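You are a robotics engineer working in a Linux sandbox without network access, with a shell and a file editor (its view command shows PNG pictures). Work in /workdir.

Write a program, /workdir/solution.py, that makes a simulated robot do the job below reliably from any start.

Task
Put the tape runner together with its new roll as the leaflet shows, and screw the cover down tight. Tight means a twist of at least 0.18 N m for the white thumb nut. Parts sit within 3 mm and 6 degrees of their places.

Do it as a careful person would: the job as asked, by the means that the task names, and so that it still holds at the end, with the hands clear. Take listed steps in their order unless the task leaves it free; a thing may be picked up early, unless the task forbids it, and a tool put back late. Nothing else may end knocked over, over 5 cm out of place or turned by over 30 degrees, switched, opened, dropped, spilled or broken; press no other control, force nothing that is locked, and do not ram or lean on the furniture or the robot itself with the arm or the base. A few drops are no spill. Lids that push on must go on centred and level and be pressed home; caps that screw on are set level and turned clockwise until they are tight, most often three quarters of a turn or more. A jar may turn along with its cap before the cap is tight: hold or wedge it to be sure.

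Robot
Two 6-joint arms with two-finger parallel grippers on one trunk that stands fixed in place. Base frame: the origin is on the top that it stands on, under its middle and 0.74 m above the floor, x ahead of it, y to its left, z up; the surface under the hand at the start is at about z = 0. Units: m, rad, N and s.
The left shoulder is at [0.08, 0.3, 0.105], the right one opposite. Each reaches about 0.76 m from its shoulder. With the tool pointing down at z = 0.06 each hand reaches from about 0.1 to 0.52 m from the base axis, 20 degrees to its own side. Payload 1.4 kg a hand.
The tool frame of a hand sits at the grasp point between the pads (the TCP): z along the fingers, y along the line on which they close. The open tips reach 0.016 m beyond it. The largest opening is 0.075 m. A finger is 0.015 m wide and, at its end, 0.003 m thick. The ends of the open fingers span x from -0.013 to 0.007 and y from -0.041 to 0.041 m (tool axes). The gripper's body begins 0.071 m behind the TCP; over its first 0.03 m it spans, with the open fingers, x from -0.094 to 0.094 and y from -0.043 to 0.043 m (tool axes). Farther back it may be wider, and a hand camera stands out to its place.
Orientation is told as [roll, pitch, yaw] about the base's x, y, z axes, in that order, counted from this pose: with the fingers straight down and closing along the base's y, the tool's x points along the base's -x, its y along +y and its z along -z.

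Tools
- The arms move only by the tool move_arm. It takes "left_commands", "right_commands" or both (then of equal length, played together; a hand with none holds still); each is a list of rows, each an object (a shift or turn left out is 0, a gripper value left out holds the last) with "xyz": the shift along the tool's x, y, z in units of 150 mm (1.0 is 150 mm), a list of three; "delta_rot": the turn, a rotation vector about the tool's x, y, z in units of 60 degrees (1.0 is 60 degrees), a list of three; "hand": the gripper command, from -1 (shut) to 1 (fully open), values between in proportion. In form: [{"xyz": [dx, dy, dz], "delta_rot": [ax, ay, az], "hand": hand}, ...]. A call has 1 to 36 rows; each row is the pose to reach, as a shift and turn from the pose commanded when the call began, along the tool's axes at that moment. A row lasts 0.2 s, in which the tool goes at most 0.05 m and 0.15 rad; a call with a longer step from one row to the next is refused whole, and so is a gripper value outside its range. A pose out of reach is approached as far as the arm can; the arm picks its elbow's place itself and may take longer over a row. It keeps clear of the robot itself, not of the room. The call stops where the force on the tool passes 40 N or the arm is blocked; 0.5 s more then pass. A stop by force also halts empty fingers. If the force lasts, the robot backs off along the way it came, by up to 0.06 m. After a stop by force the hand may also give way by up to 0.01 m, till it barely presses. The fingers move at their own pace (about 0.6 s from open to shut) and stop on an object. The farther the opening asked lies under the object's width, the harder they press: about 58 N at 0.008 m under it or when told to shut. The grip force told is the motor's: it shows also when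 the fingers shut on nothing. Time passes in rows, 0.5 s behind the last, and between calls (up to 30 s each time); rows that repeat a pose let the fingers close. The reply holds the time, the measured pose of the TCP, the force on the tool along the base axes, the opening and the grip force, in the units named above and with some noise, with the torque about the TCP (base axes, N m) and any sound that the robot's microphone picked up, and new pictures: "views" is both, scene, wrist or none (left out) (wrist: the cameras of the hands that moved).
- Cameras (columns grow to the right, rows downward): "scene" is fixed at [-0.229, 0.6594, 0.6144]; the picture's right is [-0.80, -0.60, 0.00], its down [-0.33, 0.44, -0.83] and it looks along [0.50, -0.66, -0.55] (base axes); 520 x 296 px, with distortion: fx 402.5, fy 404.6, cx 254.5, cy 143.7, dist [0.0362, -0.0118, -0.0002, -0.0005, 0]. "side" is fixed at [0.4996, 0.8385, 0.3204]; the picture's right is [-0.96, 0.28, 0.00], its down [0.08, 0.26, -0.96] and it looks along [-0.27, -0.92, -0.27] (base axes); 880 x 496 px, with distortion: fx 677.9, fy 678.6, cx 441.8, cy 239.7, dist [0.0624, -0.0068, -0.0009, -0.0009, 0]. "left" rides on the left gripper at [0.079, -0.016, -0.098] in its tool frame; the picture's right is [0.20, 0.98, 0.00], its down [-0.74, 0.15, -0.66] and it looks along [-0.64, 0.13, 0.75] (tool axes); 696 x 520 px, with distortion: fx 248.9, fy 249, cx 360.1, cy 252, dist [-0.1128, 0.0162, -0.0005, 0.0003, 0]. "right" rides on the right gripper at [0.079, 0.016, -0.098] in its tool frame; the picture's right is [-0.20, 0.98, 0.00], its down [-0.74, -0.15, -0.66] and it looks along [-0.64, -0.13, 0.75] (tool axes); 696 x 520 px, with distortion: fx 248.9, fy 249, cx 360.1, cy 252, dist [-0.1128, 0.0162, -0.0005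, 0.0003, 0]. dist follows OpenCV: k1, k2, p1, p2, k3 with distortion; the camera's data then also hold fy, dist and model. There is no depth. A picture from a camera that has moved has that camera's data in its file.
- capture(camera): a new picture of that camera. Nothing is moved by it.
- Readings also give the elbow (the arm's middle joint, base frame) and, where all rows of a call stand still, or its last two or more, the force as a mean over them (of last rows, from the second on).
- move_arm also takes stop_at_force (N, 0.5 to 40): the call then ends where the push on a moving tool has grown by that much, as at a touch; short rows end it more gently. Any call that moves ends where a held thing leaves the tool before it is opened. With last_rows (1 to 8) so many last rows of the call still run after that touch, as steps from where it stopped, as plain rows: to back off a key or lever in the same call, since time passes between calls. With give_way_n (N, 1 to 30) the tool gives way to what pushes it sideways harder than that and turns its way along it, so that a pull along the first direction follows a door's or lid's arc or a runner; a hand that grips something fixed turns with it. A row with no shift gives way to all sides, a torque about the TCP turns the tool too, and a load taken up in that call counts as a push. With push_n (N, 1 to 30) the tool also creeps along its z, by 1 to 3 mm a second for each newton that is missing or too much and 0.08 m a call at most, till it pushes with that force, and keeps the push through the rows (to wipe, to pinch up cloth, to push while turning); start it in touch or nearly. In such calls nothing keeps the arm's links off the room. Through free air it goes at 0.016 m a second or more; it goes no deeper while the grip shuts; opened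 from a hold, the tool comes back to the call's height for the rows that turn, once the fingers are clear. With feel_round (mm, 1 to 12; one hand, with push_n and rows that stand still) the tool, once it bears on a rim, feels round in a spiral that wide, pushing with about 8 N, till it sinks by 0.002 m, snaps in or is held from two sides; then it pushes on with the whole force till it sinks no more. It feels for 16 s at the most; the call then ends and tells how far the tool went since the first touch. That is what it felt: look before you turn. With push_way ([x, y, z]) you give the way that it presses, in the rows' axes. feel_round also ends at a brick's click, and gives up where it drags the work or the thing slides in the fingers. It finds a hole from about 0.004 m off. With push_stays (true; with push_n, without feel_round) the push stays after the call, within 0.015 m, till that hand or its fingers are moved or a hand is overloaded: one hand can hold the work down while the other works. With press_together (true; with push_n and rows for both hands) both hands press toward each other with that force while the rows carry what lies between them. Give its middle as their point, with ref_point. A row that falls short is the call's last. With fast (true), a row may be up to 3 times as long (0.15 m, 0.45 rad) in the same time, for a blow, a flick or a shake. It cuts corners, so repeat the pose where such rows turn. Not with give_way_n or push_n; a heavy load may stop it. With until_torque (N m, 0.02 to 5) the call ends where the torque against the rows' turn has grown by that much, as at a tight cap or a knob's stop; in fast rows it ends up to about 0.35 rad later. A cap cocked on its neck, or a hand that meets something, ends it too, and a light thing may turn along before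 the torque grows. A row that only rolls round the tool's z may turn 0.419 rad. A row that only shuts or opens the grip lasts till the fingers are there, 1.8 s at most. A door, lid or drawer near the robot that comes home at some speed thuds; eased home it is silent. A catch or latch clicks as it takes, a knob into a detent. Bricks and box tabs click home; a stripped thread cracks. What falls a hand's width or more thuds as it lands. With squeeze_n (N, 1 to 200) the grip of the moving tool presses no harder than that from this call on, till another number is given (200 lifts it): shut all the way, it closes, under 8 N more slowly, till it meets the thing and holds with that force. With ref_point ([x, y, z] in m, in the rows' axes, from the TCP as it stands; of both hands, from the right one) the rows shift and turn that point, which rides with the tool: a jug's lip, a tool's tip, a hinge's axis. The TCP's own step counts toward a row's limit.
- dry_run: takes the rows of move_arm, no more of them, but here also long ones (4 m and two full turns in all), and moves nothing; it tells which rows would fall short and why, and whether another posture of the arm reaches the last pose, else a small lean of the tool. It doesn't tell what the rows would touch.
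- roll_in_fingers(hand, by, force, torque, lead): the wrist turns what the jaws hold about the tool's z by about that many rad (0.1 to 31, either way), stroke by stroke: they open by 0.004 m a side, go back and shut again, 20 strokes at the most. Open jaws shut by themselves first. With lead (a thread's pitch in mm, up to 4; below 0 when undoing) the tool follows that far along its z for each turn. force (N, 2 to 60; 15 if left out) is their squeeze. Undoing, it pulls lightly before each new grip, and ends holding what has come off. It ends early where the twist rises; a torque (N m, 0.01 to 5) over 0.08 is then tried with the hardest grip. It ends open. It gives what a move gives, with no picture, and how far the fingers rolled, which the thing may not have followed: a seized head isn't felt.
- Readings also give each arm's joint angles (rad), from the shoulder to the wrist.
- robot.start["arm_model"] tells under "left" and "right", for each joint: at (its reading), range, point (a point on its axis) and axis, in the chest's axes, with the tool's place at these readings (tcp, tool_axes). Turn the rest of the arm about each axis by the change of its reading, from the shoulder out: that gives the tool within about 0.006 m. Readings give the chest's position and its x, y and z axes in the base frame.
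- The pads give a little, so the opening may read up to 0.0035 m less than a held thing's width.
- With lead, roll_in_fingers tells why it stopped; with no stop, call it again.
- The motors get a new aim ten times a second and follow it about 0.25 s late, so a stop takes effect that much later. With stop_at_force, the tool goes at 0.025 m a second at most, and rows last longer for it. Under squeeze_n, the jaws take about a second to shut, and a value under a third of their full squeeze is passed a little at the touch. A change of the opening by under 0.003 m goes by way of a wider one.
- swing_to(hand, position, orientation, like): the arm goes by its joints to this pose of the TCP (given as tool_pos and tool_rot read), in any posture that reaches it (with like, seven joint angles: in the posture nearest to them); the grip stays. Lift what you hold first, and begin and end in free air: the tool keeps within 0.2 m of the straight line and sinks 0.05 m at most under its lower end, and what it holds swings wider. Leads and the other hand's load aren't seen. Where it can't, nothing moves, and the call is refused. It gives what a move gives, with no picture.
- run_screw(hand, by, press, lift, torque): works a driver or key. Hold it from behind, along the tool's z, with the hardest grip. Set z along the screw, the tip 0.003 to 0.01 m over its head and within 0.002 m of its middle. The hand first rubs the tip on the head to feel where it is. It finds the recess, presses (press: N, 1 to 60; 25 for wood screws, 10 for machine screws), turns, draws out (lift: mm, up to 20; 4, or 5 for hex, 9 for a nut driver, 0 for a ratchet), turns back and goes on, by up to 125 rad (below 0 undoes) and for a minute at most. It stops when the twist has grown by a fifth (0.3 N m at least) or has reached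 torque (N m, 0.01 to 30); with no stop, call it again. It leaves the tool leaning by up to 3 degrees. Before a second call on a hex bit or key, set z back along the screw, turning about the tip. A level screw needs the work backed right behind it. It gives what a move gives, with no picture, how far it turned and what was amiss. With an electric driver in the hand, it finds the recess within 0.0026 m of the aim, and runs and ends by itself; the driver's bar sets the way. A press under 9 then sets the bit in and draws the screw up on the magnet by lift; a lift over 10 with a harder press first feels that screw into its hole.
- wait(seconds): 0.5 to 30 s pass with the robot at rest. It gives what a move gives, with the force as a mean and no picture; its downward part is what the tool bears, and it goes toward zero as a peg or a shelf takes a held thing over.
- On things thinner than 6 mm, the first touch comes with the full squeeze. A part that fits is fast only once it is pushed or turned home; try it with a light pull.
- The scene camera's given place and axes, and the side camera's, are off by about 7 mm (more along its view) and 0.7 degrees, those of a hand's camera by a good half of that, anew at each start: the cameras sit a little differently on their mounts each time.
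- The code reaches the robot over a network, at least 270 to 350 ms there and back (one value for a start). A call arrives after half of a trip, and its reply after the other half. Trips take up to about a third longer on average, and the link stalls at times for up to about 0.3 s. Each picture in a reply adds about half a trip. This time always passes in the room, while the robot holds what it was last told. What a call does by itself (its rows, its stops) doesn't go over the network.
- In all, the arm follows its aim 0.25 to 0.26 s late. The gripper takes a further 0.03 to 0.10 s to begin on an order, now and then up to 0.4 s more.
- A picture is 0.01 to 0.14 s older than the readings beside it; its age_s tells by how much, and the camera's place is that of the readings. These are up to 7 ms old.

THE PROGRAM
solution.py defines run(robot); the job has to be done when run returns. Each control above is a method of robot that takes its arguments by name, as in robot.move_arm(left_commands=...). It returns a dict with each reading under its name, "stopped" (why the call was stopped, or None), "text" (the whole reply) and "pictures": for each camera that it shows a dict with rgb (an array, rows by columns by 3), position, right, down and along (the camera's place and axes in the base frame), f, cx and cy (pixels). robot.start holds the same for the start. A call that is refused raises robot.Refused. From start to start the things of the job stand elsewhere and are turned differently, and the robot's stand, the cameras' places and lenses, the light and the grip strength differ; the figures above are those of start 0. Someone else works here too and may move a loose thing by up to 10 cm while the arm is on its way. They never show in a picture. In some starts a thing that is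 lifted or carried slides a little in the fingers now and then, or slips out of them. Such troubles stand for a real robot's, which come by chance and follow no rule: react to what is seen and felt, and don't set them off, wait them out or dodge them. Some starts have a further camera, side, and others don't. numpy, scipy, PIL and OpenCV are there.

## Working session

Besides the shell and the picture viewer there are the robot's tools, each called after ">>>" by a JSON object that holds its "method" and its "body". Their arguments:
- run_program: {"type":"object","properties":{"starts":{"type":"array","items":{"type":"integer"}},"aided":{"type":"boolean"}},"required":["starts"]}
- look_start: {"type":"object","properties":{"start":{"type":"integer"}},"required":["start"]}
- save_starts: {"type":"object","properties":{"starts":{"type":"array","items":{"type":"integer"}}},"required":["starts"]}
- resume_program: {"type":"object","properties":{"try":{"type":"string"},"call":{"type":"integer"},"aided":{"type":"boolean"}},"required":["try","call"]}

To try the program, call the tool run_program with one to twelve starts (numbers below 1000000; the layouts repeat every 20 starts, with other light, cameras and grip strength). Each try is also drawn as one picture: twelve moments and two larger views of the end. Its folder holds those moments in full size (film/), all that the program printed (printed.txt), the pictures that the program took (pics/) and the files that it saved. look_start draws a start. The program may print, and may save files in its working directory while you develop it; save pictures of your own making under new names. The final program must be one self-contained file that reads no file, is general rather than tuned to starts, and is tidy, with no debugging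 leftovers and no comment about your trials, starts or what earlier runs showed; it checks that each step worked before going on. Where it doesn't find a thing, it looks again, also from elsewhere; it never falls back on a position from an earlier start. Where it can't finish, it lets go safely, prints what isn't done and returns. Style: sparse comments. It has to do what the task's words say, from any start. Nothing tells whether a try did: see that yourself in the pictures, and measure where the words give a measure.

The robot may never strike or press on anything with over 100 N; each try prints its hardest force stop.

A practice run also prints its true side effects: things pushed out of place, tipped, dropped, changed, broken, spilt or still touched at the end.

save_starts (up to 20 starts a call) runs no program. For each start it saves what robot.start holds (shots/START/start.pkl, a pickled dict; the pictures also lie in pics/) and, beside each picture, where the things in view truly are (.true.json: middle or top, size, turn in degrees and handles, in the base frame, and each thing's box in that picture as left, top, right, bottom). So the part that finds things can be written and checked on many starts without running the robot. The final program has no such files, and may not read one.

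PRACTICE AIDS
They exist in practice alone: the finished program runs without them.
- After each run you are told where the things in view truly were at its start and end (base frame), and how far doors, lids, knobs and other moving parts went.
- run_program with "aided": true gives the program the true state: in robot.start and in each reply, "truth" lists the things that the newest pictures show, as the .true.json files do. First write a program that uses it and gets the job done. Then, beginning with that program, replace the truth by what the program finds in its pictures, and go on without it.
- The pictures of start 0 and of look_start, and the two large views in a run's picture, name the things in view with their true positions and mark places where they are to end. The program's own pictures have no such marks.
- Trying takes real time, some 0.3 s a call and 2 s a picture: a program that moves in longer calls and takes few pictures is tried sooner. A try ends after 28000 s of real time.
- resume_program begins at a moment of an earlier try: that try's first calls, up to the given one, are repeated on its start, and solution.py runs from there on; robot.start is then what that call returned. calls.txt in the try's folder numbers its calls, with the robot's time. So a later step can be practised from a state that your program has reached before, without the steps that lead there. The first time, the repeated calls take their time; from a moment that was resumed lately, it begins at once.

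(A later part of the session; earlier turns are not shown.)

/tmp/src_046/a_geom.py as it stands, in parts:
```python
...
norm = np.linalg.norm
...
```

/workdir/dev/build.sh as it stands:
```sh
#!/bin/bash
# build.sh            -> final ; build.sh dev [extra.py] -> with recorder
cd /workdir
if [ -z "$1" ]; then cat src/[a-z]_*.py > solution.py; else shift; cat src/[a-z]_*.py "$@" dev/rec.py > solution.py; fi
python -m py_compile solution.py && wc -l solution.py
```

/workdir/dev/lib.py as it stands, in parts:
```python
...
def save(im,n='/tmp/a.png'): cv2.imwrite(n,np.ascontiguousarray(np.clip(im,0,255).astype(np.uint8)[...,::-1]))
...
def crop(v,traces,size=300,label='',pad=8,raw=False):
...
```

```bash
cd /workdir && cat src/d_filter.py src/f_world.py
```

```text
# ---------------------------------------------------------------- estimation

class Filter:
    """One Kalman filter over the arms' errors and the things' poses."""

    def __init__(self):
        self.covariance, self.members = np.zeros((0, 0)), []

    def enrol(self, member, sigma):
        member.slots = len(self.covariance) + np.arange(len(sigma))
        self.covariance = block_diag(self.covariance, np.diag(sigma ** 2))
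        self.members.append(member)

    def select(self, slots):
        return np.eye(len(self.covariance))[slots]

    def rewrite(self, slots, J, sigma=0.0):
        """Makes the unknowns in these slots J times all unknowns, plus noise."""
        self.covariance[slots] = J @ self.covariance
        self.covariance[:, slots] = self.covariance @ J.T
        self.covariance[slots, slots] += sigma ** 2

    def project(self, J):
        return J @ self.covariance @ J.T

    def fuse(self, J, info, pull, floor=0.0):
        """Takes in evidence on J times the unknowns, given in information form."""
        gain = self.covariance @ J.T @ np.linalg.inv(np.eye(len(J)) + info @ (self.project(J) + floor))
        self.covariance -= gain @ info @ J @ self.covariance
        self.covariance = (self.covariance + self.covariance.T) / 2
        for member in self.members:
            member.nudge(gain[member.slots] @ pull)

    def assume(self, J, error, sigma, limit=np.inf):
        """Takes in that J times the unknowns equals error, unless that is too unlikely."""
        if error @ np.linalg.solve(self.project(J) + np.diag(sigma ** 2), error) > limit:
            return False
        self.fuse(J, np.diag(sigma ** -2.0), error / sigma ** 2)
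        return True


class Thing:
    """A rigid thing that lies in the room, sits on the case or rides in a hand."""

    def __init__(self, name, shape, filter_):
        self.name, self.shape, self.filter = name, shape, filter_
        self.parent, self.local, self.laid_at, self.glimpses = None, np.eye(4), [], []
        self.known = self.resting = self.stale = self.missed = self.fallen = self.doubted = False
        filter_.enrol(self, np.ones(6))

    @property
    def pose(self):
        return self.local if self.parent is None else self.parent.pose @ self.local

    @property
    def middle(self):
        return apply(self.pose, self.shape.middle)

    def jacobian(self):
        J = self.filter.select(self.slots)
        return J if self.parent is None else J + carry(self.local) @ self.parent.jacobian()

    def nudge(self, step):
        self.local = self.local @ twist(step)

    def loosen(self, covariance):
        self.filter.covariance[np.ix_(self.slots, self.slots)] += covariance
        self.resting &= np.trace(covariance[3:5, 3:5]) < 1e-4

    def put(self, parent, local, sigma):
        self.parent, self.local, self.known, self.resting, self.missed = parent, local, True, False, False
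        self.filter.rewrite(self.slots, 0 * self.filter.select(self.slots), sigma)

    def attach(self, parent):
        T, J = self.pose, self.jacobian()
        if parent is not None:
            T = inv(parent.pose) @ T
            J = J - carry(T) @ parent.jacobian()
        self.parent, self.local, self.resting = parent, T, False
        self.filter.rewrite(self.slots, J)

    def flip(self):
        """Takes the other end of a reversible thing for its foot."""
        self.local = self.local @ self.shape.flip
        self.filter.rewrite(self.slots, carry(self.shape.flip) @ self.filter.select(self.slots))

    def rides(self, other):
        return self.parent is other or isinstance(self.parent, Thing) and self.parent.rides(other)

    def solids(self):
        T = self.pose
        return [(T, solid) for solid in self.shape.solids]


# ---------------------------------------------------------------- the scene

BOARD = 8 * MM
CELL = 2.5 * MM
GROUND = np.stack(np.meshgrid(np.arange(0.04, 0.68, CELL), np.arange(-0.56, 0.68, CELL), indexing="ij"), -1)
LEAFLET = Solid(prism([(172, -270), (172, 270), (380, -270), (380, 270)], 0).tolist()
                + box((362, 380), (-270, 270), (265,)).tolist())
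WALL = Solid(box((-500, 400), (-900, -640), (0, 500)))
TRUNK = Solid(np.vstack([prism(ring(80, (-10, 0), 16), 0, 70), prism(ring(50, (-130, 0), 16), 500)]))
COLUMNS = [TRUNK] + [Solid(corners) for y in (-300, 300) for corners in (
    prism(ring(42, (62, y), 12), 0, 130), box((22, 98), (y - 102, y + 102), (0, 22)))]
FREE = np.all([column.depth(np.insert(GROUND, 2, 0.01, 2)) > 4 * MM for column in COLUMNS], 0)
FIT_FLOOR = doubt(0.12 * MM, 0.15 * DEG)


def stencil(mark, yaw, slant):
    """Positive where a mark, seen at a slant, covers its mid plane, and negative round that."""
    mark = mark @ rot(UP * yaw).T
    outline = (mark[:, :2] + np.outer(mark[:, 2] - mark[:, 2].mean(), slant)) / CELL
    half = int(np.abs(outline).max()) + 6
    corners = cv2.convexHull(np.round((outline[:, ::-1] + half) * 16).astype(np.int32))
    inside = cv2.fillConvexPoly(np.zeros((2 * half + 1,) * 2, np.float32), corners, 1, shift=4)
    band = cv2.dilate(inside, cv2.getStructuringElement(cv2.MORPH_ELLIPSE, (9, 9))) - inside
    return inside / inside.sum() - band / band.sum()


class Scene:
    """What is known of the hands and the things, kept up from the hands' pictures."""

    def __init__(self, robot):
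        self.robot, self.filter, self.shifted = robot, Filter(), None
        self.board = Thing("board", project_board(), self.filter)
        self.hands = [Hand(robot, side, self.board) for side in ("left", "right")]
        self.things = [Thing(name, shape, self.filter) for name, shape in (
            ("cover", runner_cover()), ("case", runner_case()),
            ("large wheel", wheel(32, 12, 64, blue, leaving(blue))),
            ("small wheel", wheel(18, 8, 48, yellow, yellow_edge)),
            ("tape roll", tape_roll()), ("spool", tube(15, 8.6, 15, red, leaving(red), 10)),
            ("guide roller", tube(7, 3.6, 20, green, green_edge, 15)),
            ("nose roller", tube(9, 3.6, 20, black, dark_edge, 15)), ("thumb nut", thumb_nut()))]
        self.cover, self.case, self.nut = self.things[0], self.things[1], self.things[-1]

    def fixtures(self):
        return [(self.board.pose, LEAFLET), (self.board.pose, WALL)] + [(np.eye(4), column) for column in COLUMNS]

    def overhang(self, X):
        """How far points lie outside the board's outline."""
        return (np.abs(apply(inv(self.board.pose), X)[..., :2]) - self.board.shape.mark[0, :2]).max(-1)

    def blockers(self, hand, but=None, pose=None):
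        """What may hide a thing from a hand's camera, as (pose in the camera's frame, solid, margin)."""
        pose = hand.pose if pose is None else pose
        solids = [(T, solid, 1.2 * MM) for T, solid in hand.solids(pose)]
        for other in self.hands:
            if other is not hand:
                solids += [(T, solid, 8 * MM) for T, solid in other.solids() + [(other.pose, CAMERA)]]
        for thing in self.things:
            if thing.known and thing is not but and not (but and thing.rides(but)):
                inside = thing is self.case and but is not self.board
                T = pose @ thing.local if thing is hand.load else thing.pose
                solids += [(T, solid, 0.7 * MM) for solid in thing.shape.solids[2 * inside:]]
        if but is not None and but is not self.board and but.known and self.overhang(but.middle) > 0:
            solids += [(T, solid, 0) for T, solid in self.board.solids()]
        back = inv(pose @ hand.mount)
        return [(back @ T, solid, margin) for T, solid, margin in solids]

    def tracer(self, hand, view, thing, pose=None):
        """Gives a thing's edges in sight for a pose in the camera's frame, with all that rides on it."""
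        blockers, back = self.blockers(hand, thing, pose), inv((hand.pose if pose is None else pose) @ hand.mount)
        riders = [other for other in self.things if other.rides(thing)]
        if thing is self.cover and riders:
            riders = self.case.solids()[2:3] + self.nut.solids() * (self.nut in riders)
        else:
            riders = [placed for other in riders for placed in other.solids()]
        riders = [(inv(thing.pose) @ T, solid, 0.7 * MM) for T, solid in riders]
        alike = self.case.shape.solids[:2] if thing is self.cover and self.case.known else []

        def trace(T):
            case = T @ self.case.local if self.case.parent is thing else back @ self.case.pose
            return trace_shape(view, T, thing.shape, blockers + [(T @ X, *rest) for X, *rest in riders],
                               [(case, solid, 1.5 * MM) for solid in alike])

        return trace

    def fit(self, hand, view, thing, T, covariance):
        return Fit(view, inv(hand.pose @ hand.mount) @ T, covariance + FIT_FLOOR,
                   self.tracer(hand, view, thing), thing.shape.noise)

    def relation(self, hand, thing):
        return thing.jacobian() - carry(inv(hand.pose) @ thing.pose) @ hand.jacobian()

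    def measure(self, hand, view, thing, slack=0.0):
        return self.fit(hand, view, thing, thing.pose, self.filter.project(self.relation(hand, thing)) + slack)

    def accept(self, hand, thing, fit):
        self.filter.fuse(self.relation(hand, thing), fit.info, fit.pull, FIT_FLOOR)
        foot = self.case if self.case.parent is thing else thing
        if thing.parent is None and not thing.resting and not self.on_case(foot):
            thing.resting = self.rest(foot)
        # How a thing leans is not to be told from afar.
        thing.stale &= (thing.fallen or not thing.resting) and norm(fit.T[:3, 3]) > 0.17 + thing.shape.radius

    def on_case(self, thing, place=None):
        place = apply(inv(self.case.pose), thing.middle if place is None else place) * [1, 1, 0] + 2 * MM * UP
        return thing is not self.case and self.case.known and self.case.shape.solids[0].depth(place) < 0

    def in_cover(self, thing, T):
        """The cover's dark mouth can pass for a roller."""
        place = apply(inv(self.cover.pose) @ T, thing.shape.middle)
        return thing.shape.reversible and self.cover.known and self.cover.shape.solids[0].depth(place) < 5 * MM

    def neighbour(self, thing, place):
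        """How far a place is from the nearest other thing that is not in a hand."""
        return min([solid.depth(apply(inv(T), place)) for other in self.things
                    if other.known and other is not thing and not other.rides(thing) and other.parent not in self.hands
                    for T, solid in other.solids()], default=1)

    def propped(self, thing, T):
        """Whether a thing at T could lean on the board's edge or on a neighbour."""
        place, reach = apply(T, thing.shape.middle), thing.shape.radius + 6 * MM
        over = self.overhang(apply(T, thing.shape.corners))
        return over.min() < 6 * MM and over.max() > -6 * MM or self.neighbour(thing, place) < reach

    def rest(self, thing):
        """Takes in, and tells, whether a thing is flat on the ground or has only its lowest corner there."""
        T, J, shape = thing.pose, thing.jacobian(), thing.shape
        R, posture = T[:3, :3], min((0, shape.side, np.pi), key=lambda angle: abs(angle - tilt(T)))
        lean, error = R[:2] @ J[3:], rotvec(between(R[:, 2], UP * np.cos(posture)))[:2]
        if posture == shape.side:
            lean, error = (unit(cross(R[:, 2], UP)) @ R @ J[3:])[None], np.array([tilt(T) - posture])
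        corners = apply(T, shape.corners)
        over = self.overhang(corners)
        floors = [0.0] * int(over.max() > -5 * MM) + [BOARD] * int(over.min() < 5 * MM)

        def rise(point):
            return (R[2] @ carry(shift(*point))[:3] @ J)[None]

        most = 2.5 * np.sqrt(np.trace(self.filter.project(lean))) + norm(error)
        low = corners[:, 2].argmin()
        sinks = np.subtract(floors, corners[low, 2])
        if len(floors) == 2 and np.abs(sinks).max() < 2.7 * np.sqrt(self.filter.project(rise(shape.middle))[0, 0]):
            return False
        if len(floors) == 1 or most < 0.4 * BOARD / shape.radius:
            height = ((shape.middle - shape.corners) @ [np.sin(posture), 0, np.cos(posture)]).max() - thing.middle[2]
            sink = min(np.add(floors, height), key=abs)
            if self.filter.assume(np.vstack([lean, rise(shape.middle)]), np.r_[error, sink],
                                  np.r_[np.full(len(error), 0.15 * DEG), 0.2 * MM], 16):
                return True
        self.filter.assume(rise(shape.corners[low]), np.array([min(sinks, key=abs)]), np.array([0.7 * MM]), 9)
        return False

    def ground_colours(self, hand, view, height):
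        """The picture laid out on a level plane, and where it shows that plane."""
        X = np.dstack([GROUND, np.full(GROUND.shape[:2], height)])
        seen = apply(inv(hand.pose @ hand.mount), X)
        shown = FREE & view.shows(seen) & (norm(seen, axis=2) < 0.5)
        shown[shown] = ~hidden(seen[shown], self.blockers(hand)[:6])
        if self.board.known:
            local = apply(inv(self.board.pose), X)
            shown &= (local[..., 0] < 0.19) | (np.abs(local[..., 1]) > 0.27)
        return view.colours(view.pixels(seen)), shown

    def candidates(self, hand, view, thing, floor):
        """Poses on a floor at which a picture has the thing's mark."""
        shape, eye = thing.shape, (hand.pose @ hand.mount)[:3, 3]
        height = shape.mark[:, 2].mean() + floor
        colours, shown = self.ground_colours(hand, view, height)
        tint = shape.tint(colours)
        if any(other.rides(thing) for other in self.things):
            on_board = self.overhang(np.dstack([GROUND, 0 * tint])) < -0.012
            tint = np.maximum(tint, 0.8 * on_board * (1 - wood(colours)))
        tint = ((tint - 0.5 * (not shape.round)) * shown).astype(np.float32)
        if shape.round:
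            scores = cv2.filter2D(tint, -1, stencil(shape.mark, 0, (0, 0))) * shown
        else:
            scores = cv2.blur(tint, (25, 25))
        for other in self.things:
            if other.known and other is not thing and other.shape.round == shape.round and other.parent is None:
                scores[norm(GROUND - other.middle[:2], axis=2) < max(other.shape.radius * 0.7, 0.015)] = 0
        found = []
        while len(found) < 4 and scores.max() > 0.08:
            place = GROUND[np.unravel_index(scores.argmax(), scores.shape)]
            near = norm(GROUND - place, axis=2) < 1.5 * shape.radius
            scores[near] = 0
            if shape.round:
                found.append(shift(*place, floor))
                continue
            slant, matches = (place - eye[:2]) / (eye[2] - height), []
            for yaw in np.arange(36) * 10 * DEG:
                match = cv2.filter2D(tint, -1, stencil(shape.mark, yaw, slant)) * near
                place = GROUND[np.unravel_index(match.argmax(), match.shape)]
                matches.append((match.max(), yaw, frame(rot(UP * yaw), np.r_[place, floor])))
            best = max(matches, key=first)
            flipped = max((m for m in matches if np.cos(m[1] - best[1]) < 0), key=first)
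            found += [best[2], flipped[2]]
        return found

    def postures(self, hand, view, thing, T, thorough):
        """The best fit of a thing near T: upright, overturned or, where something may prop it, leaning."""
        shape, middle, best = thing.shape, shift(*thing.shape.middle), None
        guesses = [(0, 0, [0.015, 0.015, 0.02 if shape.round else 0.08])]
        if shape.round and thing.fallen or shape.reversible and shape.radius < 0.02:
            guesses += [(shape.side / DEG, azimuth, [0.03, 0.2, 0.02])
                        for azimuth in range(0, 180 if shape.reversible else 360, 30)]
            guesses += [(180, 0, [0.04, 0.04, 0.02])] * (not shape.reversible)
        if self.propped(thing, T):
            free = [0.15, 0.15, 0.02] if shape.round else [0.06, 0.06, 0.08]
            guesses.insert(1, (0, 0, free))
            for k, lean in enumerate((22, 45, 72) if shape.round else ()):
                guesses += [(lean, azimuth + 30 * k, free) for azimuth in range(0, 360, 60)]
        for lean, azimuth, turn in guesses:
            guess = T @ middle @ frame(rot(UP * azimuth * DEG) @ rot([lean * DEG, 0, 0])) @ inv(middle)
            fit = self.fit(hand, view, thing, guess, doubt(6 * MM, turn, inv(middle)))
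            fit.merit = fit.score * fit.quality * (1 - 0.004 * fit.surprise) * (1 - 0.06 * (turn[0] > 0.05))
            # From below the nut shows the edges of its top side, and its collar besides.
            fit.merit *= fit.groups / shape.groups * (1.2 if thing is self.nut and lean == 180 else 1)
            if best is None or fit.merit > best.merit:
                best = fit
            if best.quality < 0.15 or best.quality > 0.85 and not thorough and turn[0] > 0.05:
                break
        return best

    def detect(self, hand, view, thing, places=None, thorough=False):
        """Seeks a thing afresh in a picture."""
        if places is None:
            places = self.candidates(hand, view, thing, thing.pose[2, 3] if self.case.parent is thing else BOARD / 2)
            places += [T for floor in (0.025, 0.044) if thing.fallen for T in self.candidates(hand, view, thing, floor)
                       if self.on_case(thing, apply(T, thing.shape.middle))]
        fits = [self.postures(hand, view, thing, T, thorough or thing.fallen) for T in places]
        camera = hand.pose @ hand.mount
        thing.glimpses += [(f.merit, camera @ f.T) for f in fits if f.quality > 0.3]
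        fits = [f for f in fits if f.quality > 0.65 and f.merit > 0.35 and f.share > 0.45 and f.surprise < 30
                and f.groups == thing.shape.groups and not self.in_cover(thing, camera @ f.T)]
        if not fits:
            return False
        best = max(fits, key=lambda fit: fit.merit)
        T = camera @ best.T
        if thing.shape.reversible and T[:3, 2] @ (UP + 0.3 * thing.pose[:3, 2]) < 0:
            T = T @ thing.shape.flip
        if thing.shape.round:
            T[:3, :3] = between(thing.pose[:3, 2], T[:3, 2]) @ thing.pose[:3, :3]
        turn = 0.2 if self.propped(thing, T) or tilt(T) > 45 * DEG else 0.03
        thing.put(None, T, spread(10 * MM, [turn, turn, 0.02 if thing.shape.round else 0.1]))
        fit, thing.stale = self.fit(hand, view, thing, T, doubt(0.3 * MM, 0.01)), True
        if fit.count:
            self.accept(hand, thing, fit)
        return True

    def slack(self, thing):
        """The covariance of a slip in the fingers, or of a push across the table."""
        T, shape = thing.pose, thing.shape
        if thing.parent in self.hands:
            return doubt([4 * MM, 0, 4 * MM], [0, 0.12, 0.02], shift(*-PINCH) @ thing.local)
        turn = 0.12 if shape.round else 0.06
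        if not thing.resting and self.propped(thing, T):
            return doubt(4 * MM, [turn, turn, 0.06 * (not shape.round)], shift(*-shape.middle))
        yaw = turn * (not shape.round or tilt(T) > 45 * DEG)
        return doubt([4 * MM, 4 * MM, 0], [0, 0, yaw], shift(*-thing.middle) @ T)

    def track(self, hand, view, thing, wanted):
        """Measures a known thing in a picture. Returns whether the picture shows it."""
        fit, loose = self.measure(hand, view, thing), thing is not self.board and thing.parent is None
        least = 0.03 if thing is self.board else 0.5 if not wanted else 0.2 if thing.shape.round else 0.1
        gone = loose and fit.quality < 0.12 and fit.share > 0.15 and norm(fit.T[:3, 3]) < 0.4
        if fit.count < 15 or fit.share < least and not gone:
            return False
        good = fit.quality > (0.45 if thing.parent in self.hands or fit.surprise < 6 else 0.6) and fit.surprise < 25
        if thing is not self.board and not (good and fit.quality > 0.8 and fit.surprise < 12):
            slack = self.slack(thing)
            wider = self.measure(hand, view, thing, slack)
            gone &= wider.quality < 0.4
            if wider.quality > max(0.6, fit.quality + 0.1 * good) and wider.share > (0.2 if wanted else 0.8):
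                thing.loosen(slack)
                fit, good = wider, True
        if good:
            self.accept(hand, thing, fit)
        elif gone or loose and fit.share > 0.75 and (wanted or fit.quality < 0.25):
            good = self.detect(hand, view, thing)
            thing.known = good or fit.quality > 0.25
            if gone and not wanted and not thing.doubted:
                self.shifted, thing.doubted = thing, True
        return good

    def study(self, hand, view, wanted=(), seek=False):
        """Takes in a picture and returns the things that it shows."""
        seen = set()
        self.track(hand, view, self.board, False)
        for thing in sorted(self.things, key=lambda thing: thing in wanted):
            if thing is self.case and thing.parent is self.cover:
                continue
            if thing.known:
                shown = self.track(hand, view, thing, thing in wanted)
            else:
                shown = (seek or thing in wanted) and self.detect(hand, view, thing)
            if shown:
                seen.add(thing)
        return seen

    def picture(self, hand):
        return View(self.robot.capture(camera=hand.side)["pictures"][hand.side])

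    def look(self, hand, *wanted):
        """Takes a picture and tells whether it shows all the wanted things."""
        return self.study(hand, self.picture(hand), wanted) >= set(wanted)

    def find_board(self, shots):
        votes = np.zeros(GROUND.shape[:2], np.float32)
        for hand, reply, view in shots:
            hand.read(reply)
            colours, shown = self.ground_colours(hand, view, BOARD)
            votes += (wood(colours) - 0.3) * shown * (colours.min(-1) < 230 * view.gain)
        size = tuple(int(2 * half / CELL) for half in self.board.shape.mark[0, 1::-1])
        scores = cv2.blur(np.clip(votes, -0.5, 0.5), size, borderType=cv2.BORDER_CONSTANT)
        if scores.max() > 0.1:
            place = GROUND[np.unravel_index(scores.argmax(), scores.shape)]
            self.board.put(None, shift(*place), spread([0.012, 0.012, 1e-5], [1e-5, 1e-5, 2 * DEG]))
            self.board.resting = True
        return self.board.known
```

```bash
cd /workdir && sleep 200; cat /tmp/m1.txt /tmp/m2.txt | grep -v "\[\] \[\] 0" | cut -c1-200; cat /tmp/m1.txt /tmp/m2.txt | wc -l; pgrep -f mock.py; dev/build.sh; cp solution.py /tmp/solution_048.py; rm -rf /tmp/src_048; cp -r src /tmp/src_048; python -m pyflakes solution.py 2>&1 | head
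```

```text
66
12943
12945
2221 solution.py
python3.13: No module named pyflakes
```

>>> {"method": "run_program", "body": {"starts": [252,253,254,255,256,257,258,259,260,261,262,263]}}

```text
start 252: the program ran to its end; ended at 724 s after 372 calls; force stops 0; side effects: none; picture: runs/048_start252/film.png
truly, at the start (base frame, m): tape runner case middle [0.23, -0.002, 0.033], turned -61.0 degrees; large drive wheel middle [0.435, 0.04, 0.021], turned -123.0 degrees; small drive wheel middle [0.339, 0.347, 0.013], turned -35.0 degrees; new tape roll middle [0.379, -0.072, 0.016], turned 98.0 degrees; red winding spool middle [0.342, 0.13, 0.016], turned 110.0 degrees; black nose roller middle [0.265, -0.359, 0.01], turned -47.0 degrees; green guide roller middle [0.231, -0.302, 0.018], turned 134.0 degrees; tape runner cover middle [0.434, -0.267, 0.031], turned 66.0 degrees; white thumb nut middle [0.479, -0.124, 0.015], turned -52.0 degrees; runner project board middle [0.37, -0.01, 0.004], turned -90.0 degrees; leaflet middle [0.628, -0.007, 0.133], turned -90.0 degrees
truly, at the end (base frame, m): tape runner case middle [0.249, 0.025, 0.033], turned 64.0 degrees; large drive wheel middle [0.269, 0.064, 0.026], turned -148.0 degrees; small drive wheel middle [0.246, 0.019, 0.026], turned -135.0 degrees; new tape roll middle [0.269, 0.064, 0.026], turned 118.0 degrees; red winding spool middle [0.246, 0.02, 0.026], turned 54.0 degrees; black nose roller middle [0.213, -0.048, 0.023], turned 47.0 degrees; green guide roller middle [0.225, -0.015, 0.023], turned -162.0 degrees; tape runner cover middle [0.249, 0.025, 0.035], turned 64.0 degrees; white thumb nut middle [0.268, 0.064, 0.051], turned -54.0 degrees; runner project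 board middle [0.369, -0.01, 0.004], turned -90.0 degrees
Setback: the left hand was stopped: stopped in row 10 (left hand): the held thing left the tool; the commanded pose is now the measured one.
The case has slipped out.
The thumb nut takes 0.32 N m more than in running down.
The tape runner is put together and its cover is screwed down tight.

start 253: the program ran to its end; ended at 684 s after 337 calls; force stops 0; side effects: none; picture: runs/048_start253/film.png
truly, at the start (base frame, m): tape runner case middle [0.188, -0.047, 0.033], turned 159.0 degrees; large drive wheel middle [0.309, 0.181, 0.021], turned -99.0 degrees; small drive wheel middle [0.214, 0.194, 0.021], turned 92.0 degrees; new tape roll middle [0.163, 0.102, 0.013], turned -149.0 degrees; red winding spool middle [0.459, 0.201, 0.016], turned -157.0 degrees; black nose roller middle [0.32, -0.15, 0.018], turned 100.0 degrees; green guide roller middle [0.162, -0.143, 0.01], turned -142.0 degrees; tape runner cover middle [0.367, -0.277, 0.031], turned 106.0 degrees; white thumb nut middle [0.27, -0.156, 0.015], turned -115.0 degrees; runner project board middle [0.32, -0.06, 0.004], turned -90.0 degrees; leaflet middle [0.587, -0.068, 0.133], turned -88.0 degrees
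truly, at the end (base frame, m): tape runner case middle [0.269, 0.024, 0.033], turned 42.0 degrees; large drive wheel middle [0.302, 0.053, 0.026], turned -132.0 degrees; small drive wheel middle [0.265, 0.02, 0.026], turned 30.0 degrees; new tape roll middle [0.302, 0.052, 0.026], turned 133.0 degrees; red winding spool middle [0.265, 0.02, 0.026], turned -160.0 degrees; black nose roller middle [0.208, -0.031, 0.023], turned 109.0 degrees; green guide roller middle [0.231, -0.003, 0.023], turned -114.0 degrees; tape runner cover middle [0.269, 0.024, 0.035], turned 42.0 degrees; white thumb nut middle [0.302, 0.053, 0.051], turned -136.0 degrees; runner project board middle [0.32, -0.06, 0.004], turned -90.0 degrees; yellow gift box middle [0.32, 0.718, 0.035], turned -81.0 degrees; leaflet middle [0.592, -0.069, 0.133], turned -89.0 degrees
The thumb nut takes 0.32 N m more than in running down.
The tape runner is put together and its cover is screwed down tight.

start 254: the program ran to its end; ended at 817 s after 405 calls; force stops 0; side effects: none; picture: runs/048_start254/film.png
truly, at the start (base frame, m): tape runner case middle [0.238, -0.012, 0.033], turned 63.0 degrees; large drive wheel middle [0.438, 0.15, 0.021], turned -84.0 degrees; small drive wheel middle [0.289, 0.231, 0.021], turned -174.0 degrees; new tape roll middle [0.537, 0.332, 0.008], turned 28.0 degrees; red winding spool middle [0.494, 0.218, 0.016], turned -115.0 degrees; black nose roller middle [0.425, 0.065, 0.018], turned -70.0 degrees; green guide roller middle [0.531, -0.124, 0.007], turned -82.0 degrees; tape runner cover middle [0.445, -0.121, 0.031], turned -90.0 degrees; white thumb nut middle [0.262, -0.205, 0.015], turned -16.0 degrees; runner project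 board middle [0.37, -0.01, 0.004], turned -90.0 degrees; leaflet middle [0.643, 0.001, 0.133], turned -90.0 degrees
truly, at the end (base frame, m): tape runner case middle [0.29, 0.004, 0.033], turned -62.0 degrees; large drive wheel middle [0.31, -0.034, 0.026], turned -116.0 degrees; small drive wheel middle [0.287, 0.01, 0.026], turned 153.0 degrees; new tape roll middle [0.311, -0.035, 0.026], turned 11.0 degrees; red winding spool middle [0.287, 0.01, 0.026], turned -87.0 degrees; black nose roller middle [0.252, 0.076, 0.023], turned -81.0 degrees; green guide roller middle [0.273, 0.048, 0.023], turned -104.0 degrees; tape runner cover middle [0.29, 0.004, 0.035], turned -62.0 degrees; white thumb nut middle [0.311, -0.034, 0.051], turned -19.0 degrees; runner project board middle [0.37, -0.01, 0.004], turned -90.0 degrees
Setback: the right hand was stopped: stopped in row 8 (right hand): the held thing left the tool; the commanded pose is now the measured one.
The guide roller has slipped out.
Setback: the left hand was stopped: stopped in row 10 (left hand): the held thing left the tool; the commanded pose is now the measured one.
The nose roller has slipped out.
The thumb nut takes 0.34 N m more than in running down.
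The tape runner is put together and its cover is screwed down tight.

start 255: the program ran to its end; ended at 735 s after 362 calls; force stops 0; side effects: none; picture: runs/048_start255/film.png
truly, at the start (base frame, m): tape runner case middle [0.161, -0.012, 0.031], turned -93.0 degrees; large drive wheel middle [0.486, 0.354, 0.013], turned -49.0 degrees; small drive wheel middle [0.421, 0.117, 0.021], turned -165.0 degrees; new tape roll middle [0.345, 0.055, 0.016], turned -79.0 degrees; red winding spool middle [0.291, 0.155, 0.016], turned 86.0 degrees; black nose roller middle [0.164, -0.138, 0.009], turned -94.0 degrees; green guide roller middle [0.257, -0.003, 0.018], turned -110.0 degrees; tape runner cover middle [0.28, -0.241, 0.031], turned 80.0 degrees; white thumb nut middle [0.174, -0.249, 0.012], turned -125.0 degrees; runner project board middle [0.322, 0.024, 0.004], turned -89.0 degrees; leaflet middle [0.59, 0.039, 0.133], turned -89.0 degrees
truly, at the end (base frame, m): tape runner case middle [0.292, -0.082, 0.033], turned 18.0 degrees; large drive wheel middle [0.334, -0.068, 0.026], turned -106.0 degrees; small drive wheel middle [0.286, -0.084, 0.026], turned 155.0 degrees; new tape roll middle [0.334, -0.069, 0.026], turned -91.0 degrees; red winding spool middle [0.286, -0.084, 0.026], turned 74.0 degrees; black nose roller middle [0.215, -0.106, 0.023], turned -146.0 degrees; green guide roller middle [0.246, -0.091, 0.023], turned -131.0 degrees; tape runner cover middle [0.293, -0.082, 0.035], turned 18.0 degrees; white thumb nut middle [0.334, -0.069, 0.051], turned -65.0 degrees; runner project board middle [0.322, 0.024, 0.004], turned -89.0 degrees
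The thumb nut takes 0.38 N m more than in running down.
The tape runner is put together and its cover is screwed down tight.

start 256: the program ran to its end; ended at 718 s after 359 calls; force stops 0; side effects: none; picture: runs/048_start256/film.png
truly, at the start (base frame, m): tape runner case middle [0.197, -0.037, 0.031], turned -12.0 degrees; large drive wheel middle [0.214, 0.279, 0.019], turned -28.0 degrees; small drive wheel middle [0.444, 0.103, 0.021], turned 36.0 degrees; new tape roll middle [0.355, 0.186, 0.016], turned 84.0 degrees; red winding spool middle [0.231, 0.089, 0.016], turned -168.0 degrees; black nose roller middle [0.241, -0.315, 0.01], turned 21.0 degrees; green guide roller middle [0.27, -0.144, 0.018], turned -91.0 degrees; tape runner cover middle [0.445, -0.071, 0.031], turned -90.0 degrees; white thumb nut middle [0.342, -0.147, 0.015], turned -118.0 degrees; runner project board middle [0.37, 0.04, 0.004], turned -90.0 degrees; leaflet middle [0.634, 0.102, 0.133], turned -91.0 degrees
truly, at the end (base frame, m): tape runner case middle [0.282, -0.033, 0.033], turned -89.0 degrees; large drive wheel middle [0.283, -0.077, 0.026], turned 119.0 degrees; small drive wheel middle [0.282, -0.026, 0.026], turned 6.0 degrees; new tape roll middle [0.283, -0.077, 0.026], turned 25.0 degrees; red winding spool middle [0.282, -0.026, 0.026], turned 149.0 degrees; black nose roller middle [0.281, 0.048, 0.023], turned 140.0 degrees; green guide roller middle [0.286, 0.013, 0.023], turned -62.0 degrees; tape runner cover middle [0.282, -0.033, 0.035], turned -89.0 degrees; white thumb nut middle [0.282, -0.077, 0.051], turned -142.0 degrees; runner project board middle [0.37, 0.039, 0.004], turned -90.0 degrees
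The thumb nut takes 0.45 N m more than in running down.
The tape runner is put together and its cover is screwed down tight.

start 257: the program ran to its end; ended at 699 s after 359 calls; force stops 0; side effects: none; picture: runs/048_start257/film.png
truly, at the start (base frame, m): tape runner case middle [0.214, -0.02, 0.033], turned -37.0 degrees; large drive wheel middle [0.168, 0.149, 0.02], turned -157.0 degrees; small drive wheel middle [0.364, 0.192, 0.021], turned 79.0 degrees; new tape roll middle [0.319, 0.309, 0.008], turned -133.0 degrees; red winding spool middle [0.332, 0.128, 0.016], turned -157.0 degrees; black nose roller middle [0.234, -0.267, 0.018], turned 51.0 degrees; green guide roller middle [0.24, -0.153, 0.018], turned 61.0 degrees; tape runner cover middle [0.387, -0.197, 0.031], turned 103.0 degrees; white thumb nut middle [0.235, -0.211, 0.015], turned 11.0 degrees; leaflet middle [0.582, -0.079, 0.133], turned -89.0 degrees; runner project board middle [0.312, -0.042, 0.004], turned -91.0 degrees
truly, at the end (base frame, m): tape runner case middle [0.215, 0.015, 0.033], turned 61.0 degrees; small drive wheel middle [0.212, 0.009, 0.026], turned 21.0 degrees; new tape roll middle [0.236, 0.053, 0.026], turned -161.0 degrees; red winding spool middle [0.212, 0.009, 0.026], turned 145.0 degrees; black nose roller middle [0.175, -0.056, 0.023], turned 113.0 degrees; green guide roller middle [0.188, -0.023, 0.023], turned 77.0 degrees; tape runner cover middle [0.215, 0.015, 0.035], turned 61.0 degrees; white thumb nut middle [0.236, 0.053, 0.051], turned 21.0 degrees; runner project board middle [0.312, -0.042, 0.004], turned -91.0 degrees; yellow gift box middle [0.32, 0.718, 0.035], turned -81.0 degrees; leaflet middle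 [0.582, -0.079, 0.133], turned -89.0 degrees
Setback: the right hand was stopped: stopped in row 11 (right hand): the held thing left the tool; the commanded pose is now the measured one.
The cover has slipped out.
Setback: the right hand was stopped: stopped in row 11 (right hand): the held thing left the tool; the commanded pose is now the measured one.
The cover has slipped out.
The thumb nut takes 0.38 N m more than in running down.
The tape runner is put together and its cover is screwed down tight.

start 258: the program ran to its end; ended at 637 s after 331 calls; force stops 0; side effects: none; picture: runs/048_start258/film.png
truly, at the start (base frame, m): tape runner case middle [0.33, -0.002, 0.033], turned -90.0 degrees; large drive wheel middle [0.347, 0.329, 0.013], turned -63.0 degrees; small drive wheel middle [0.248, -0.106, 0.021], turned 167.0 degrees; new tape roll middle [0.47, 0.228, 0.016], turned 159.0 degrees; red winding spool middle [0.461, 0.144, 0.016], turned -10.0 degrees; black nose roller middle [0.202, 0.028, 0.01], turned 124.0 degrees; green guide roller middle [0.226, -0.052, 0.018], turned -8.0 degrees; tape runner cover middle [0.445, -0.121, 0.031], turned -90.0 degrees; white thumb nut middle [0.426, -0.255, 0.015], turned -138.0 degrees; runner project board middle [0.37, -0.01, 0.004], turned -90.0 degrees; leaflet middle [0.635, -0.01, 0.133], turned -90.0 degrees
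truly, at the end (base frame, m): tape runner case middle [0.329, -0.009, 0.033], turned -96.0 degrees; large drive wheel middle [0.324, -0.052, 0.026], turned -114.0 degrees; small drive wheel middle [0.33, -0.002, 0.026], turned 114.0 degrees; new tape roll middle [0.325, -0.052, 0.026], turned 107.0 degrees; red winding spool middle [0.33, -0.002, 0.026], turned -47.0 degrees; black nose roller middle [0.338, 0.073, 0.023], turned 74.0 degrees; green guide roller middle [0.339, 0.037, 0.023], turned 14.0 degrees; tape runner cover middle [0.329, -0.009, 0.035], turned -97.0 degrees; white thumb nut middle [0.324, -0.052, 0.051], turned -152.0 degrees; runner project board middle [0.37, -0.01, 0.004], turned -90.0 degrees
The thumb nut takes 0.34 N m more than in running down.
The tape runner is put together and its cover is screwed down tight.

start 259: the program ran to its end; ended at 742 s after 364 calls; force stops 0; side effects: none; picture: runs/048_start259/film.png
truly, at the start (base frame, m): tape runner case middle [0.417, 0.193, 0.033], turned 97.0 degrees; large drive wheel middle [0.458, 0.424, 0.021], turned -86.0 degrees; small drive wheel middle [0.441, 0.344, 0.021], turned -98.0 degrees; new tape roll middle [0.342, 0.521, 0.008], turned -108.0 degrees; red winding spool middle [0.352, 0.061, 0.016], turned -102.0 degrees; black nose roller middle [0.274, 0.26, 0.018], turned -9.0 degrees; green guide roller middle [0.142, 0.174, 0.01], turned -12.0 degrees; tape runner cover middle [0.401, -0.099, 0.031], turned -72.0 degrees; white thumb nut middle [0.485, 0.045, 0.015], turned -85.0 degrees; runner project board middle [0.37, 0.14, 0.004], turned -90.0 degrees; leaflet middle [0.633, 0.223, 0.133], turned -90.0 degrees
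truly, at the end (base frame, m): tape runner case middle [0.287, -0.03, 0.033], turned -93.0 degrees; large drive wheel middle [0.285, -0.073, 0.026], turned -179.0 degrees; small drive wheel middle [0.287, -0.023, 0.026], turned -161.0 degrees; new tape roll middle [0.285, -0.073, 0.026], turned 143.0 degrees; red winding spool middle [0.288, -0.022, 0.026], turned -120.0 degrees; black nose roller middle [0.291, 0.052, 0.023], turned -106.0 degrees; tape runner cover middle [0.287, -0.03, 0.035], turned -93.0 degrees; white thumb nut middle [0.285, -0.073, 0.051], turned -165.0 degrees; runner project board middle [0.37, 0.139, 0.004], turned -90.0 degrees; leaflet middle [0.633, 0.223, 0.133], turned -90.0 degrees
Setback: the spool is no longer where it was.
Setback: the left hand was stopped: stopped in row 12 (left hand): the held thing left the tool; the commanded pose is now the measured one.
The nose roller has slipped out.
The thumb nut takes 0.33 N m more than in running down.
The tape runner is put together and its cover is screwed down tight.

start 260: the program ran to its end; ended at 642 s after 334 calls; force stops 0; side effects: none; picture: runs/048_start260/film.png
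truly, at the start (base frame, m): tape runner case middle [0.28, 0.048, 0.033], turned -90.0 degrees; large drive wheel middle [0.424, 0.046, 0.021], turned -133.0 degrees; small drive wheel middle [0.459, 0.333, 0.021], turned -79.0 degrees; new tape roll middle [0.21, 0.296, 0.016], turned 146.0 degrees; red winding spool middle [0.384, 0.203, 0.016], turned -56.0 degrees; black nose roller middle [0.195, -0.03, 0.018], turned 76.0 degrees; green guide roller middle [0.16, -0.185, 0.01], turned -94.0 degrees; tape runner cover middle [0.366, -0.196, 0.031], turned -122.0 degrees; white thumb nut middle [0.229, -0.09, 0.015], turned 99.0 degrees; runner project board middle [0.32, 0.04, 0.004], turned -90.0 degrees; leaflet middle [0.586, 0.045, 0.133], turned -90.0 degrees
truly, at the end (base frame, m): tape runner case middle [0.283, 0.037, 0.033], turned -103.0 degrees; large drive wheel middle [0.273, -0.006, 0.026], turned -161.0 degrees; small drive wheel middle [0.285, 0.043, 0.026], turned -77.0 degrees; new tape roll middle [0.273, -0.007, 0.026], turned 73.0 degrees; red winding spool middle [0.284, 0.043, 0.026], turned -115.0 degrees; black nose roller middle [0.301, 0.116, 0.023], turned 49.0 degrees; green guide roller middle [0.298, 0.081, 0.023], turned -49.0 degrees; tape runner cover middle [0.283, 0.037, 0.035], turned -103.0 degrees; white thumb nut middle [0.273, -0.006, 0.051], turned -10.0 degrees; runner project board middle [0.32, 0.04, 0.004], turned -90.0 degrees
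The thumb nut takes 0.35 N m more than in running down.
The tape runner is put together and its cover is screwed down tight.

start 261: the program ran to its end; ended at 801 s after 424 calls; force stops 0; side effects: none; picture: runs/048_start261/film.png
truly, at the start (base frame, m): tape runner case middle [0.212, -0.035, 0.031], turned -84.0 degrees; large drive wheel middle [0.244, 0.287, 0.021], turned -77.0 degrees; small drive wheel middle [0.337, 0.302, 0.021], turned 70.0 degrees; new tape roll middle [0.485, 0.158, 0.016], turned 4.0 degrees; red winding spool middle [0.458, 0.324, 0.016], turned 146.0 degrees; black nose roller middle [0.382, 0.171, 0.018], turned -33.0 degrees; green guide roller middle [0.456, 0.109, 0.018], turned -79.0 degrees; tape runner cover middle [0.445, -0.021, 0.031], turned -90.0 degrees; white thumb nut middle [0.164, -0.171, 0.007], turned 165.0 degrees; runner project board middle [0.37, 0.09, 0.004], turned -90.0 degrees; leaflet middle [0.633, 0.11, 0.133], turned -91.0 degrees
truly, at the end (base frame, m): tape runner case middle [0.279, -0.027, 0.033], turned -86.0 degrees; large drive wheel middle [0.283, -0.07, 0.026], turned -145.0 degrees; small drive wheel middle [0.279, -0.019, 0.026], turned 29.0 degrees; new tape roll middle [0.282, -0.07, 0.026], turned -37.0 degrees; red winding spool middle [0.278, -0.019, 0.026], turned 149.0 degrees; black nose roller middle [0.273, 0.055, 0.023], turned -78.0 degrees; green guide roller middle [0.281, 0.02, 0.023], turned 92.0 degrees; tape runner cover middle [0.28, -0.026, 0.035], turned -86.0 degrees; white thumb nut middle [0.283, -0.07, 0.051], turned 160.0 degrees; runner project board middle [0.37, 0.09, 0.004], turned -90.0 degrees
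Setback: the left hand was stopped: stopped in row 17 (left hand): the held thing left the tool; the commanded pose is now the measured one.
The large wheel has slipped out.
Setback: the left hand was stopped: stopped in row 10 (left hand): the held thing left the tool; the commanded pose is now the measured one.
The guide roller has slipped out.
Setback: the left hand was stopped: stopped in row 9 (left hand): the held thing left the tool; the commanded pose is now the measured one.
The cover has slipped out.
The thumb nut takes 0.40 N m more than in running down.
The tape runner is put together and its cover is screwed down tight.

start 262: the program ran to its end; ended at 709 s after 359 calls; force stops 0; side effects: none; picture: runs/048_start262/film.png
truly, at the start (base frame, m): tape runner case middle [0.223, -0.006, 0.033], turned -47.0 degrees; large drive wheel middle [0.301, 0.399, 0.013], turned -77.0 degrees; small drive wheel middle [0.305, 0.126, 0.021], turned -55.0 degrees; new tape roll middle [0.199, 0.199, 0.012], turned -53.0 degrees; red winding spool middle [0.504, 0.148, 0.016], turned 95.0 degrees; black nose roller middle [0.234, -0.303, 0.01], turned -92.0 degrees; green guide roller middle [0.223, -0.161, 0.018], turned -169.0 degrees; tape runner cover middle [0.424, -0.2, 0.031], turned -65.0 degrees; white thumb nut middle [0.295, -0.176, 0.015], turned -114.0 degrees; runner project board middle [0.362, 0.036, 0.004], turned -91.0 degrees; leaflet middle [0.638, 0.027, 0.133], turned -89.0 degrees
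truly, at the end (base frame, m): tape runner case middle [0.266, -0.027, 0.033], turned -90.0 degrees; large drive wheel middle [0.266, -0.071, 0.026], turned -167.0 degrees; small drive wheel middle [0.266, -0.02, 0.026], turned -101.0 degrees; new tape roll middle [0.266, -0.072, 0.026], turned 173.0 degrees; red winding spool middle [0.266, -0.02, 0.026], turned 35.0 degrees; black nose roller middle [0.266, 0.054, 0.023], turned -54.0 degrees; green guide roller middle [0.271, 0.019, 0.023], turned -153.0 degrees; tape runner cover middle [0.266, -0.028, 0.035], turned -90.0 degrees; white thumb nut middle [0.266, -0.071, 0.051], turned -135.0 degrees; runner project board middle [0.362, 0.036, 0.004], turned -91.0 degrees
The thumb nut takes 0.32 N m more than in running down.
The tape runner is put together and its cover is screwed down tight.

start 263: the program ran to its end; ended at 687 s after 340 calls; force stops 0; side effects: none; picture: runs/048_start263/film.png
truly, at the start (base frame, m): tape runner case middle [0.217, 0.188, 0.033], turned -1.0 degrees; large drive wheel middle [0.471, 0.277, 0.021], turned -107.0 degrees; small drive wheel middle [0.327, 0.079, 0.021], turned -60.0 degrees; new tape roll middle [0.339, 0.436, 0.016], turned 28.0 degrees; red winding spool middle [0.41, 0.113, 0.016], turned 86.0 degrees; black nose roller middle [0.271, -0.071, 0.018], turned 19.0 degrees; green guide roller middle [0.45, 0.146, 0.018], turned -44.0 degrees; tape runner cover middle [0.373, -0.061, 0.031], turned -86.0 degrees; white thumb nut middle [0.286, -0.193, 0.007], turned 51.0 degrees; runner project board middle [0.363, 0.214, 0.004], turned -90.0 degrees; leaflet middle [0.633, 0.186, 0.133], turned -93.0 degrees
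truly, at the end (base frame, m): tape runner case middle [0.263, 0.041, 0.033], turned -83.0 degrees; large drive wheel middle [0.268, -0.002, 0.026], turned -160.0 degrees; small drive wheel middle [0.263, 0.048, 0.026], turned -85.0 degrees; new tape roll middle [0.269, -0.003, 0.026], turned -55.0 degrees; red winding spool middle [0.263, 0.047, 0.026], turned 35.0 degrees; black nose roller middle [0.254, 0.122, 0.023], turned 26.0 degrees; green guide roller middle [0.263, 0.088, 0.023], turned -141.0 degrees; tape runner cover middle [0.263, 0.04, 0.035], turned -84.0 degrees; white thumb nut middle [0.268, -0.002, 0.051], turned 36.0 degrees; runner project board middle [0.362, 0.214, 0.004], turned -90.0 degrees; leaflet middle [0.633, 0.186, 0.133], turned -93.0 degrees
The thumb nut takes 0.35 N m more than in running down.
The tape runner is put together and its cover is screwed down tight.
```

```bash
cd /workdir && cat dev/ends.py; cat /tmp/m1.txt /tmp/m2.txt | grep -v "\[\] \[\] 0" | cut -c1-200; cat /tmp/m1.txt /tmp/m2.txt | wc -l; python - <<'EOF'
import numpy as np
# case xy,yaw | large small roll spool nose guide cover(xy,yaw) nut   (mm)
E={252:((249,25,64),(269,64),(246,19),(269,64),(246,20),(213,-48),(225,-15),(249,25,64),(268,64)),
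253:((269,24,42),(302,53),(265,20),(302,52),(265,20),(208,-31),(231,-3),(269,24,42),(302,53)),
254:((290,4,-62),(310,-34),(287,10),(311,-35),(287,10),(252,76),(273,48),(290,4,-62),(311,-34)),
255:((292,-82,18),(334,-68),(286,-84),(334,-69),(286,-84),(215,-106),(246,-91),(293,-82,18),(334,-69)),
256:((282,-33,-89),(283,-77),(282,-26),(283,-77),(282,-26),(281,48),(286,13),(282,-33,-89),(282,-77)),
257:((215,15,61),None,(212,9),(236,53),(212,9),(175,-56),(188,-23),(215,15,61),(236,53)),
258:((329,-9,-96),(324,-52),(330,-2),(325,-52),(330,-2),(338,73),(339,37),(329,-9,-97),(324,-52)),
259:((287,-30,-93),(285,-73),(287,-23),(285,-73),(288,-22),(291,52),None,(287,-30,-93),(285,-73)),
260:((283,37,-103),(273,-6),(285,43),(273,-7),(284,43),(301,116),(298,81),(283,37,-103),(273,-6)),
261:((279,-27,-86),(283,-70),(279,-19),(282,-70),(278,-19),(273,55),(281,20),(280,-26,-86),(283,-70)),
262:((266,-27,-90),(266,-71),(266,-20),(266,-72),(266,-20),(266,54),(271,19),(266,-28,-90),(266,-71)),
263:((263,41,-83),(268,-2),(263,48),(269,-3),(263,47),(254,122),(263,88),(263,40,-84),(268,-2))}
P=[(0,0),(50.5,0),(0,0),(50.5,0),(125.1,0),(90.1,-5.05),(43.45,0),(0,0)]
for k,e in E.items():
    a=np.radians(e[0][2]+180);R=np.array([[np.cos(a),-np.sin(a)],[np.sin(a),np.cos(a)]])
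    print(k,[None if q is None else round(float(np.linalg.norm(R@(np.array(p)-(43.45,0))+e[0][:2]-np.array(q[:2]))),1) for p,q in zip(P,e[1:])],e[7][2]-e[0][2])
EOF
ls runs/048_start257/pics | grep png | tr '\n' ' '; echo; ls runs/048_start259/pics | grep png | tr '\n' ' '
```

```text
"""ends.py < text with the 'truly, at the end' lines: how far each part is from its place (mm)."""
import re, sys, numpy as np
PLACE={"large drive wheel":(0,0,26),"new tape roll":(0,0,26),"small drive wheel":(50.5,0,26),"red winding spool":(50.5,0,26),"green guide roller":(90.1,-5.05,23),"black nose roller":(125.1,0,23),"tape runner cover":(43.4,0,35),"white thumb nut":(0,0,51)}
for line in sys.stdin:
    tag,rest=line.split(":",1)
    P={m[0].strip():(np.array(eval(m[1]))*1000,float(m[2])) for m in re.findall(r"([a-z ]+) middle (\[.*?\]), turned (-?[\d.]+)",rest)}
    c,a=P["tape runner case"]; t=np.radians(a+180); R=np.array([[np.cos(t),-np.sin(t)],[np.sin(t),np.cos(t)]])
    out=[]
    for k,(x,y,z) in PLACE.items():
        if k not in P: out.append("  -  "); continue
        d=P[k][0]-np.r_[c[:2]+R@[x-43.4,y],z]; out.append("%4.1f "%np.linalg.norm(d))
    print(tag," ".join(out),"cover turn",P["tape runner cover"][1]-a)
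80
252 [1.0, 0.3, 1.0, 1.3, 0.4, 1.0, 0.0, 0.1] 0
253 [0.7, 1.4, 1.3, 1.4, 0.5, 0.5, 0.0, 0.7] 0
254 [0.5, 0.4, 0.9, 0.4, 0.3, 0.6, 0.0, 0.7] 0
255 [0.9, 0.7, 0.8, 0.7, 1.4, 0.6, 1.0, 0.8] 0
256 [0.6, 0.1, 0.6, 0.1, 0.8, 0.8, 0.0, 0.9] 0
257 [None, 0.4, 0.1, 0.4, 0.6, 0.4, 0.0, 0.1] 0
258 [0.5, 0.3, 0.6, 0.3, 0.9, 0.2, 0.0, 0.5] -1
259 [0.5, 0.4, 0.5, 1.1, 0.5, None, 0.0, 0.5] 0
260 [0.7, 1.0, 1.7, 1.0, 0.7, 0.5, 0.0, 0.7] 0
261 [1.0, 1.1, 0.3, 1.1, 0.6, 0.2, 1.4, 1.0] 0
262 [0.5, 0.0, 1.5, 0.0, 0.6, 0.7, 1.0, 0.5] 0
263 [0.3, 0.9, 1.1, 1.3, 1.0, 0.7, 1.0, 0.3] -1
000_left.png 000_right.png 000_scene.png 000_side.png 002_left.png 005_left.png 007_right.png 010_right.png 014_left.png 017_left.png 019_left.png 025_left.png 030_left.png 033_left.png 035_left.png 037_left.png 044_left.png 046_left.png 048_left.png 051_left.png 056_left.png 058_left.png 061_left.png 063_left.png 066_left.png 070_left.png 072_left.png 074_left.png 077_left.png 079_left.png 084_left.png 087_left.png 089_left.png 091_left.png 095_left.png 097_left.png 099_left.png 104_left.png 107_left.png 109_left.png 111_left.png 115_left.png 117_left.png 119_left.png 121_left.png 124_left.png 128_left.png 133_right.png 135_right.png 137_right.png 141_right.png 143_right.png 145_right.png 150_right.png 152_right.png 154_right.png 157_right.png 160_right.png 162_right.png 164_right.png 167_right.png 171_right.png 173_right.png 175_right.png 178_right.png 186_right.png 189_right.png 191_right.png 193_right.png 204_right.png 206_right.png 208_right.png 210_right.png 215_right.png 217_right.png 219_right.png 221_right.png 223_right.png 225_right.png 230_right.png 232_right.png 234_right.png 236_right.png 241_right.png 243_right.png 245_right.png 247_right.png 249_right.png 254_right.png 258_left.png 260_left.png 267_left.png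 275_left.png 283_left.png 290_left.png 298_left.png 304_left.png 311_left.png 317_left.png 325_left.png 332_left.png 344_left.png 356_left.png 367_left.png 380_left.png 391_left.png 403_left.png 
000_left.png 000_right.png 000_scene.png 000_side.png 002_left.png 005_left.png 007_right.png 010_right.png 014_left.png 017_left.png 019_left.png 023_left.png 028_left.png 031_left.png 033_left.png 035_left.png 041_left.png 047_left.png 049_left.png 052_left.png 054_left.png 057_left.png 062_left.png 065_left.png 067_left.png 069_left.png 076_left.png 078_left.png 080_left.png 083_left.png 088_left.png 091_left.png 093_left.png 095_left.png 100_left.png 102_left.png 105_left.png 109_left.png 112_left.png 114_left.png 116_left.png 122_left.png 125_left.png 127_left.png 129_left.png 131_left.png 134_left.png 138_left.png 142_left.png 144_left.png 146_left.png 149_left.png 152_left.png 154_left.png 158_left.png 161_left.png 163_left.png 165_left.png 174_left.png 176_left.png 178_left.png 180_left.png 186_left.png 188_left.png 190_left.png 193_left.png 197_left.png 199_left.png 204_right.png 206_right.png 208_right.png 213_right.png 215_right.png 217_right.png 219_right.png 221_right.png 226_right.png 229_left.png 231_left.png 233_left.png 238_left.png 240_left.png 242_left.png 244_left.png 246_left.png 248_left.png 250_left.png 252_left.png 255_left.png 259_left.png 262_right.png 265_right.png 272_right.png 280_right.png 287_right.png 293_right.png 300_right.png 307_right.png 316_right.png 323_right.png 330_right.png 341_right.png 351_right.png 363_right.png 375_right.png 386_right.png 398_right.png 409_right.png 
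```

```bash
cd /workdir && python - <<'EOF'
from PIL import Image, ImageDraw
L=[('257','079_left'),('257','084_left'),('257','178_right'),('257','215_right'),('259','165_left'),('259','199_left'),('259','213_right'),('259','215_right')]
W,H=480,358
im=Image.new("RGB",(W*4,H*2))
for i,(s,k) in enumerate(L):
    t=Image.open(f"runs/048_start{s}/pics/{k}.png").convert("RGB").rotate(180).crop((130,150,560,470)).resize((W,H))
    ImageDraw.Draw(t).text((5,5),s+' '+k,fill="red");im.paste(t,((i%4)*W,(i//4)*H))
im.save("/tmp/a.png")
EOF
```

```text
(no output)
```

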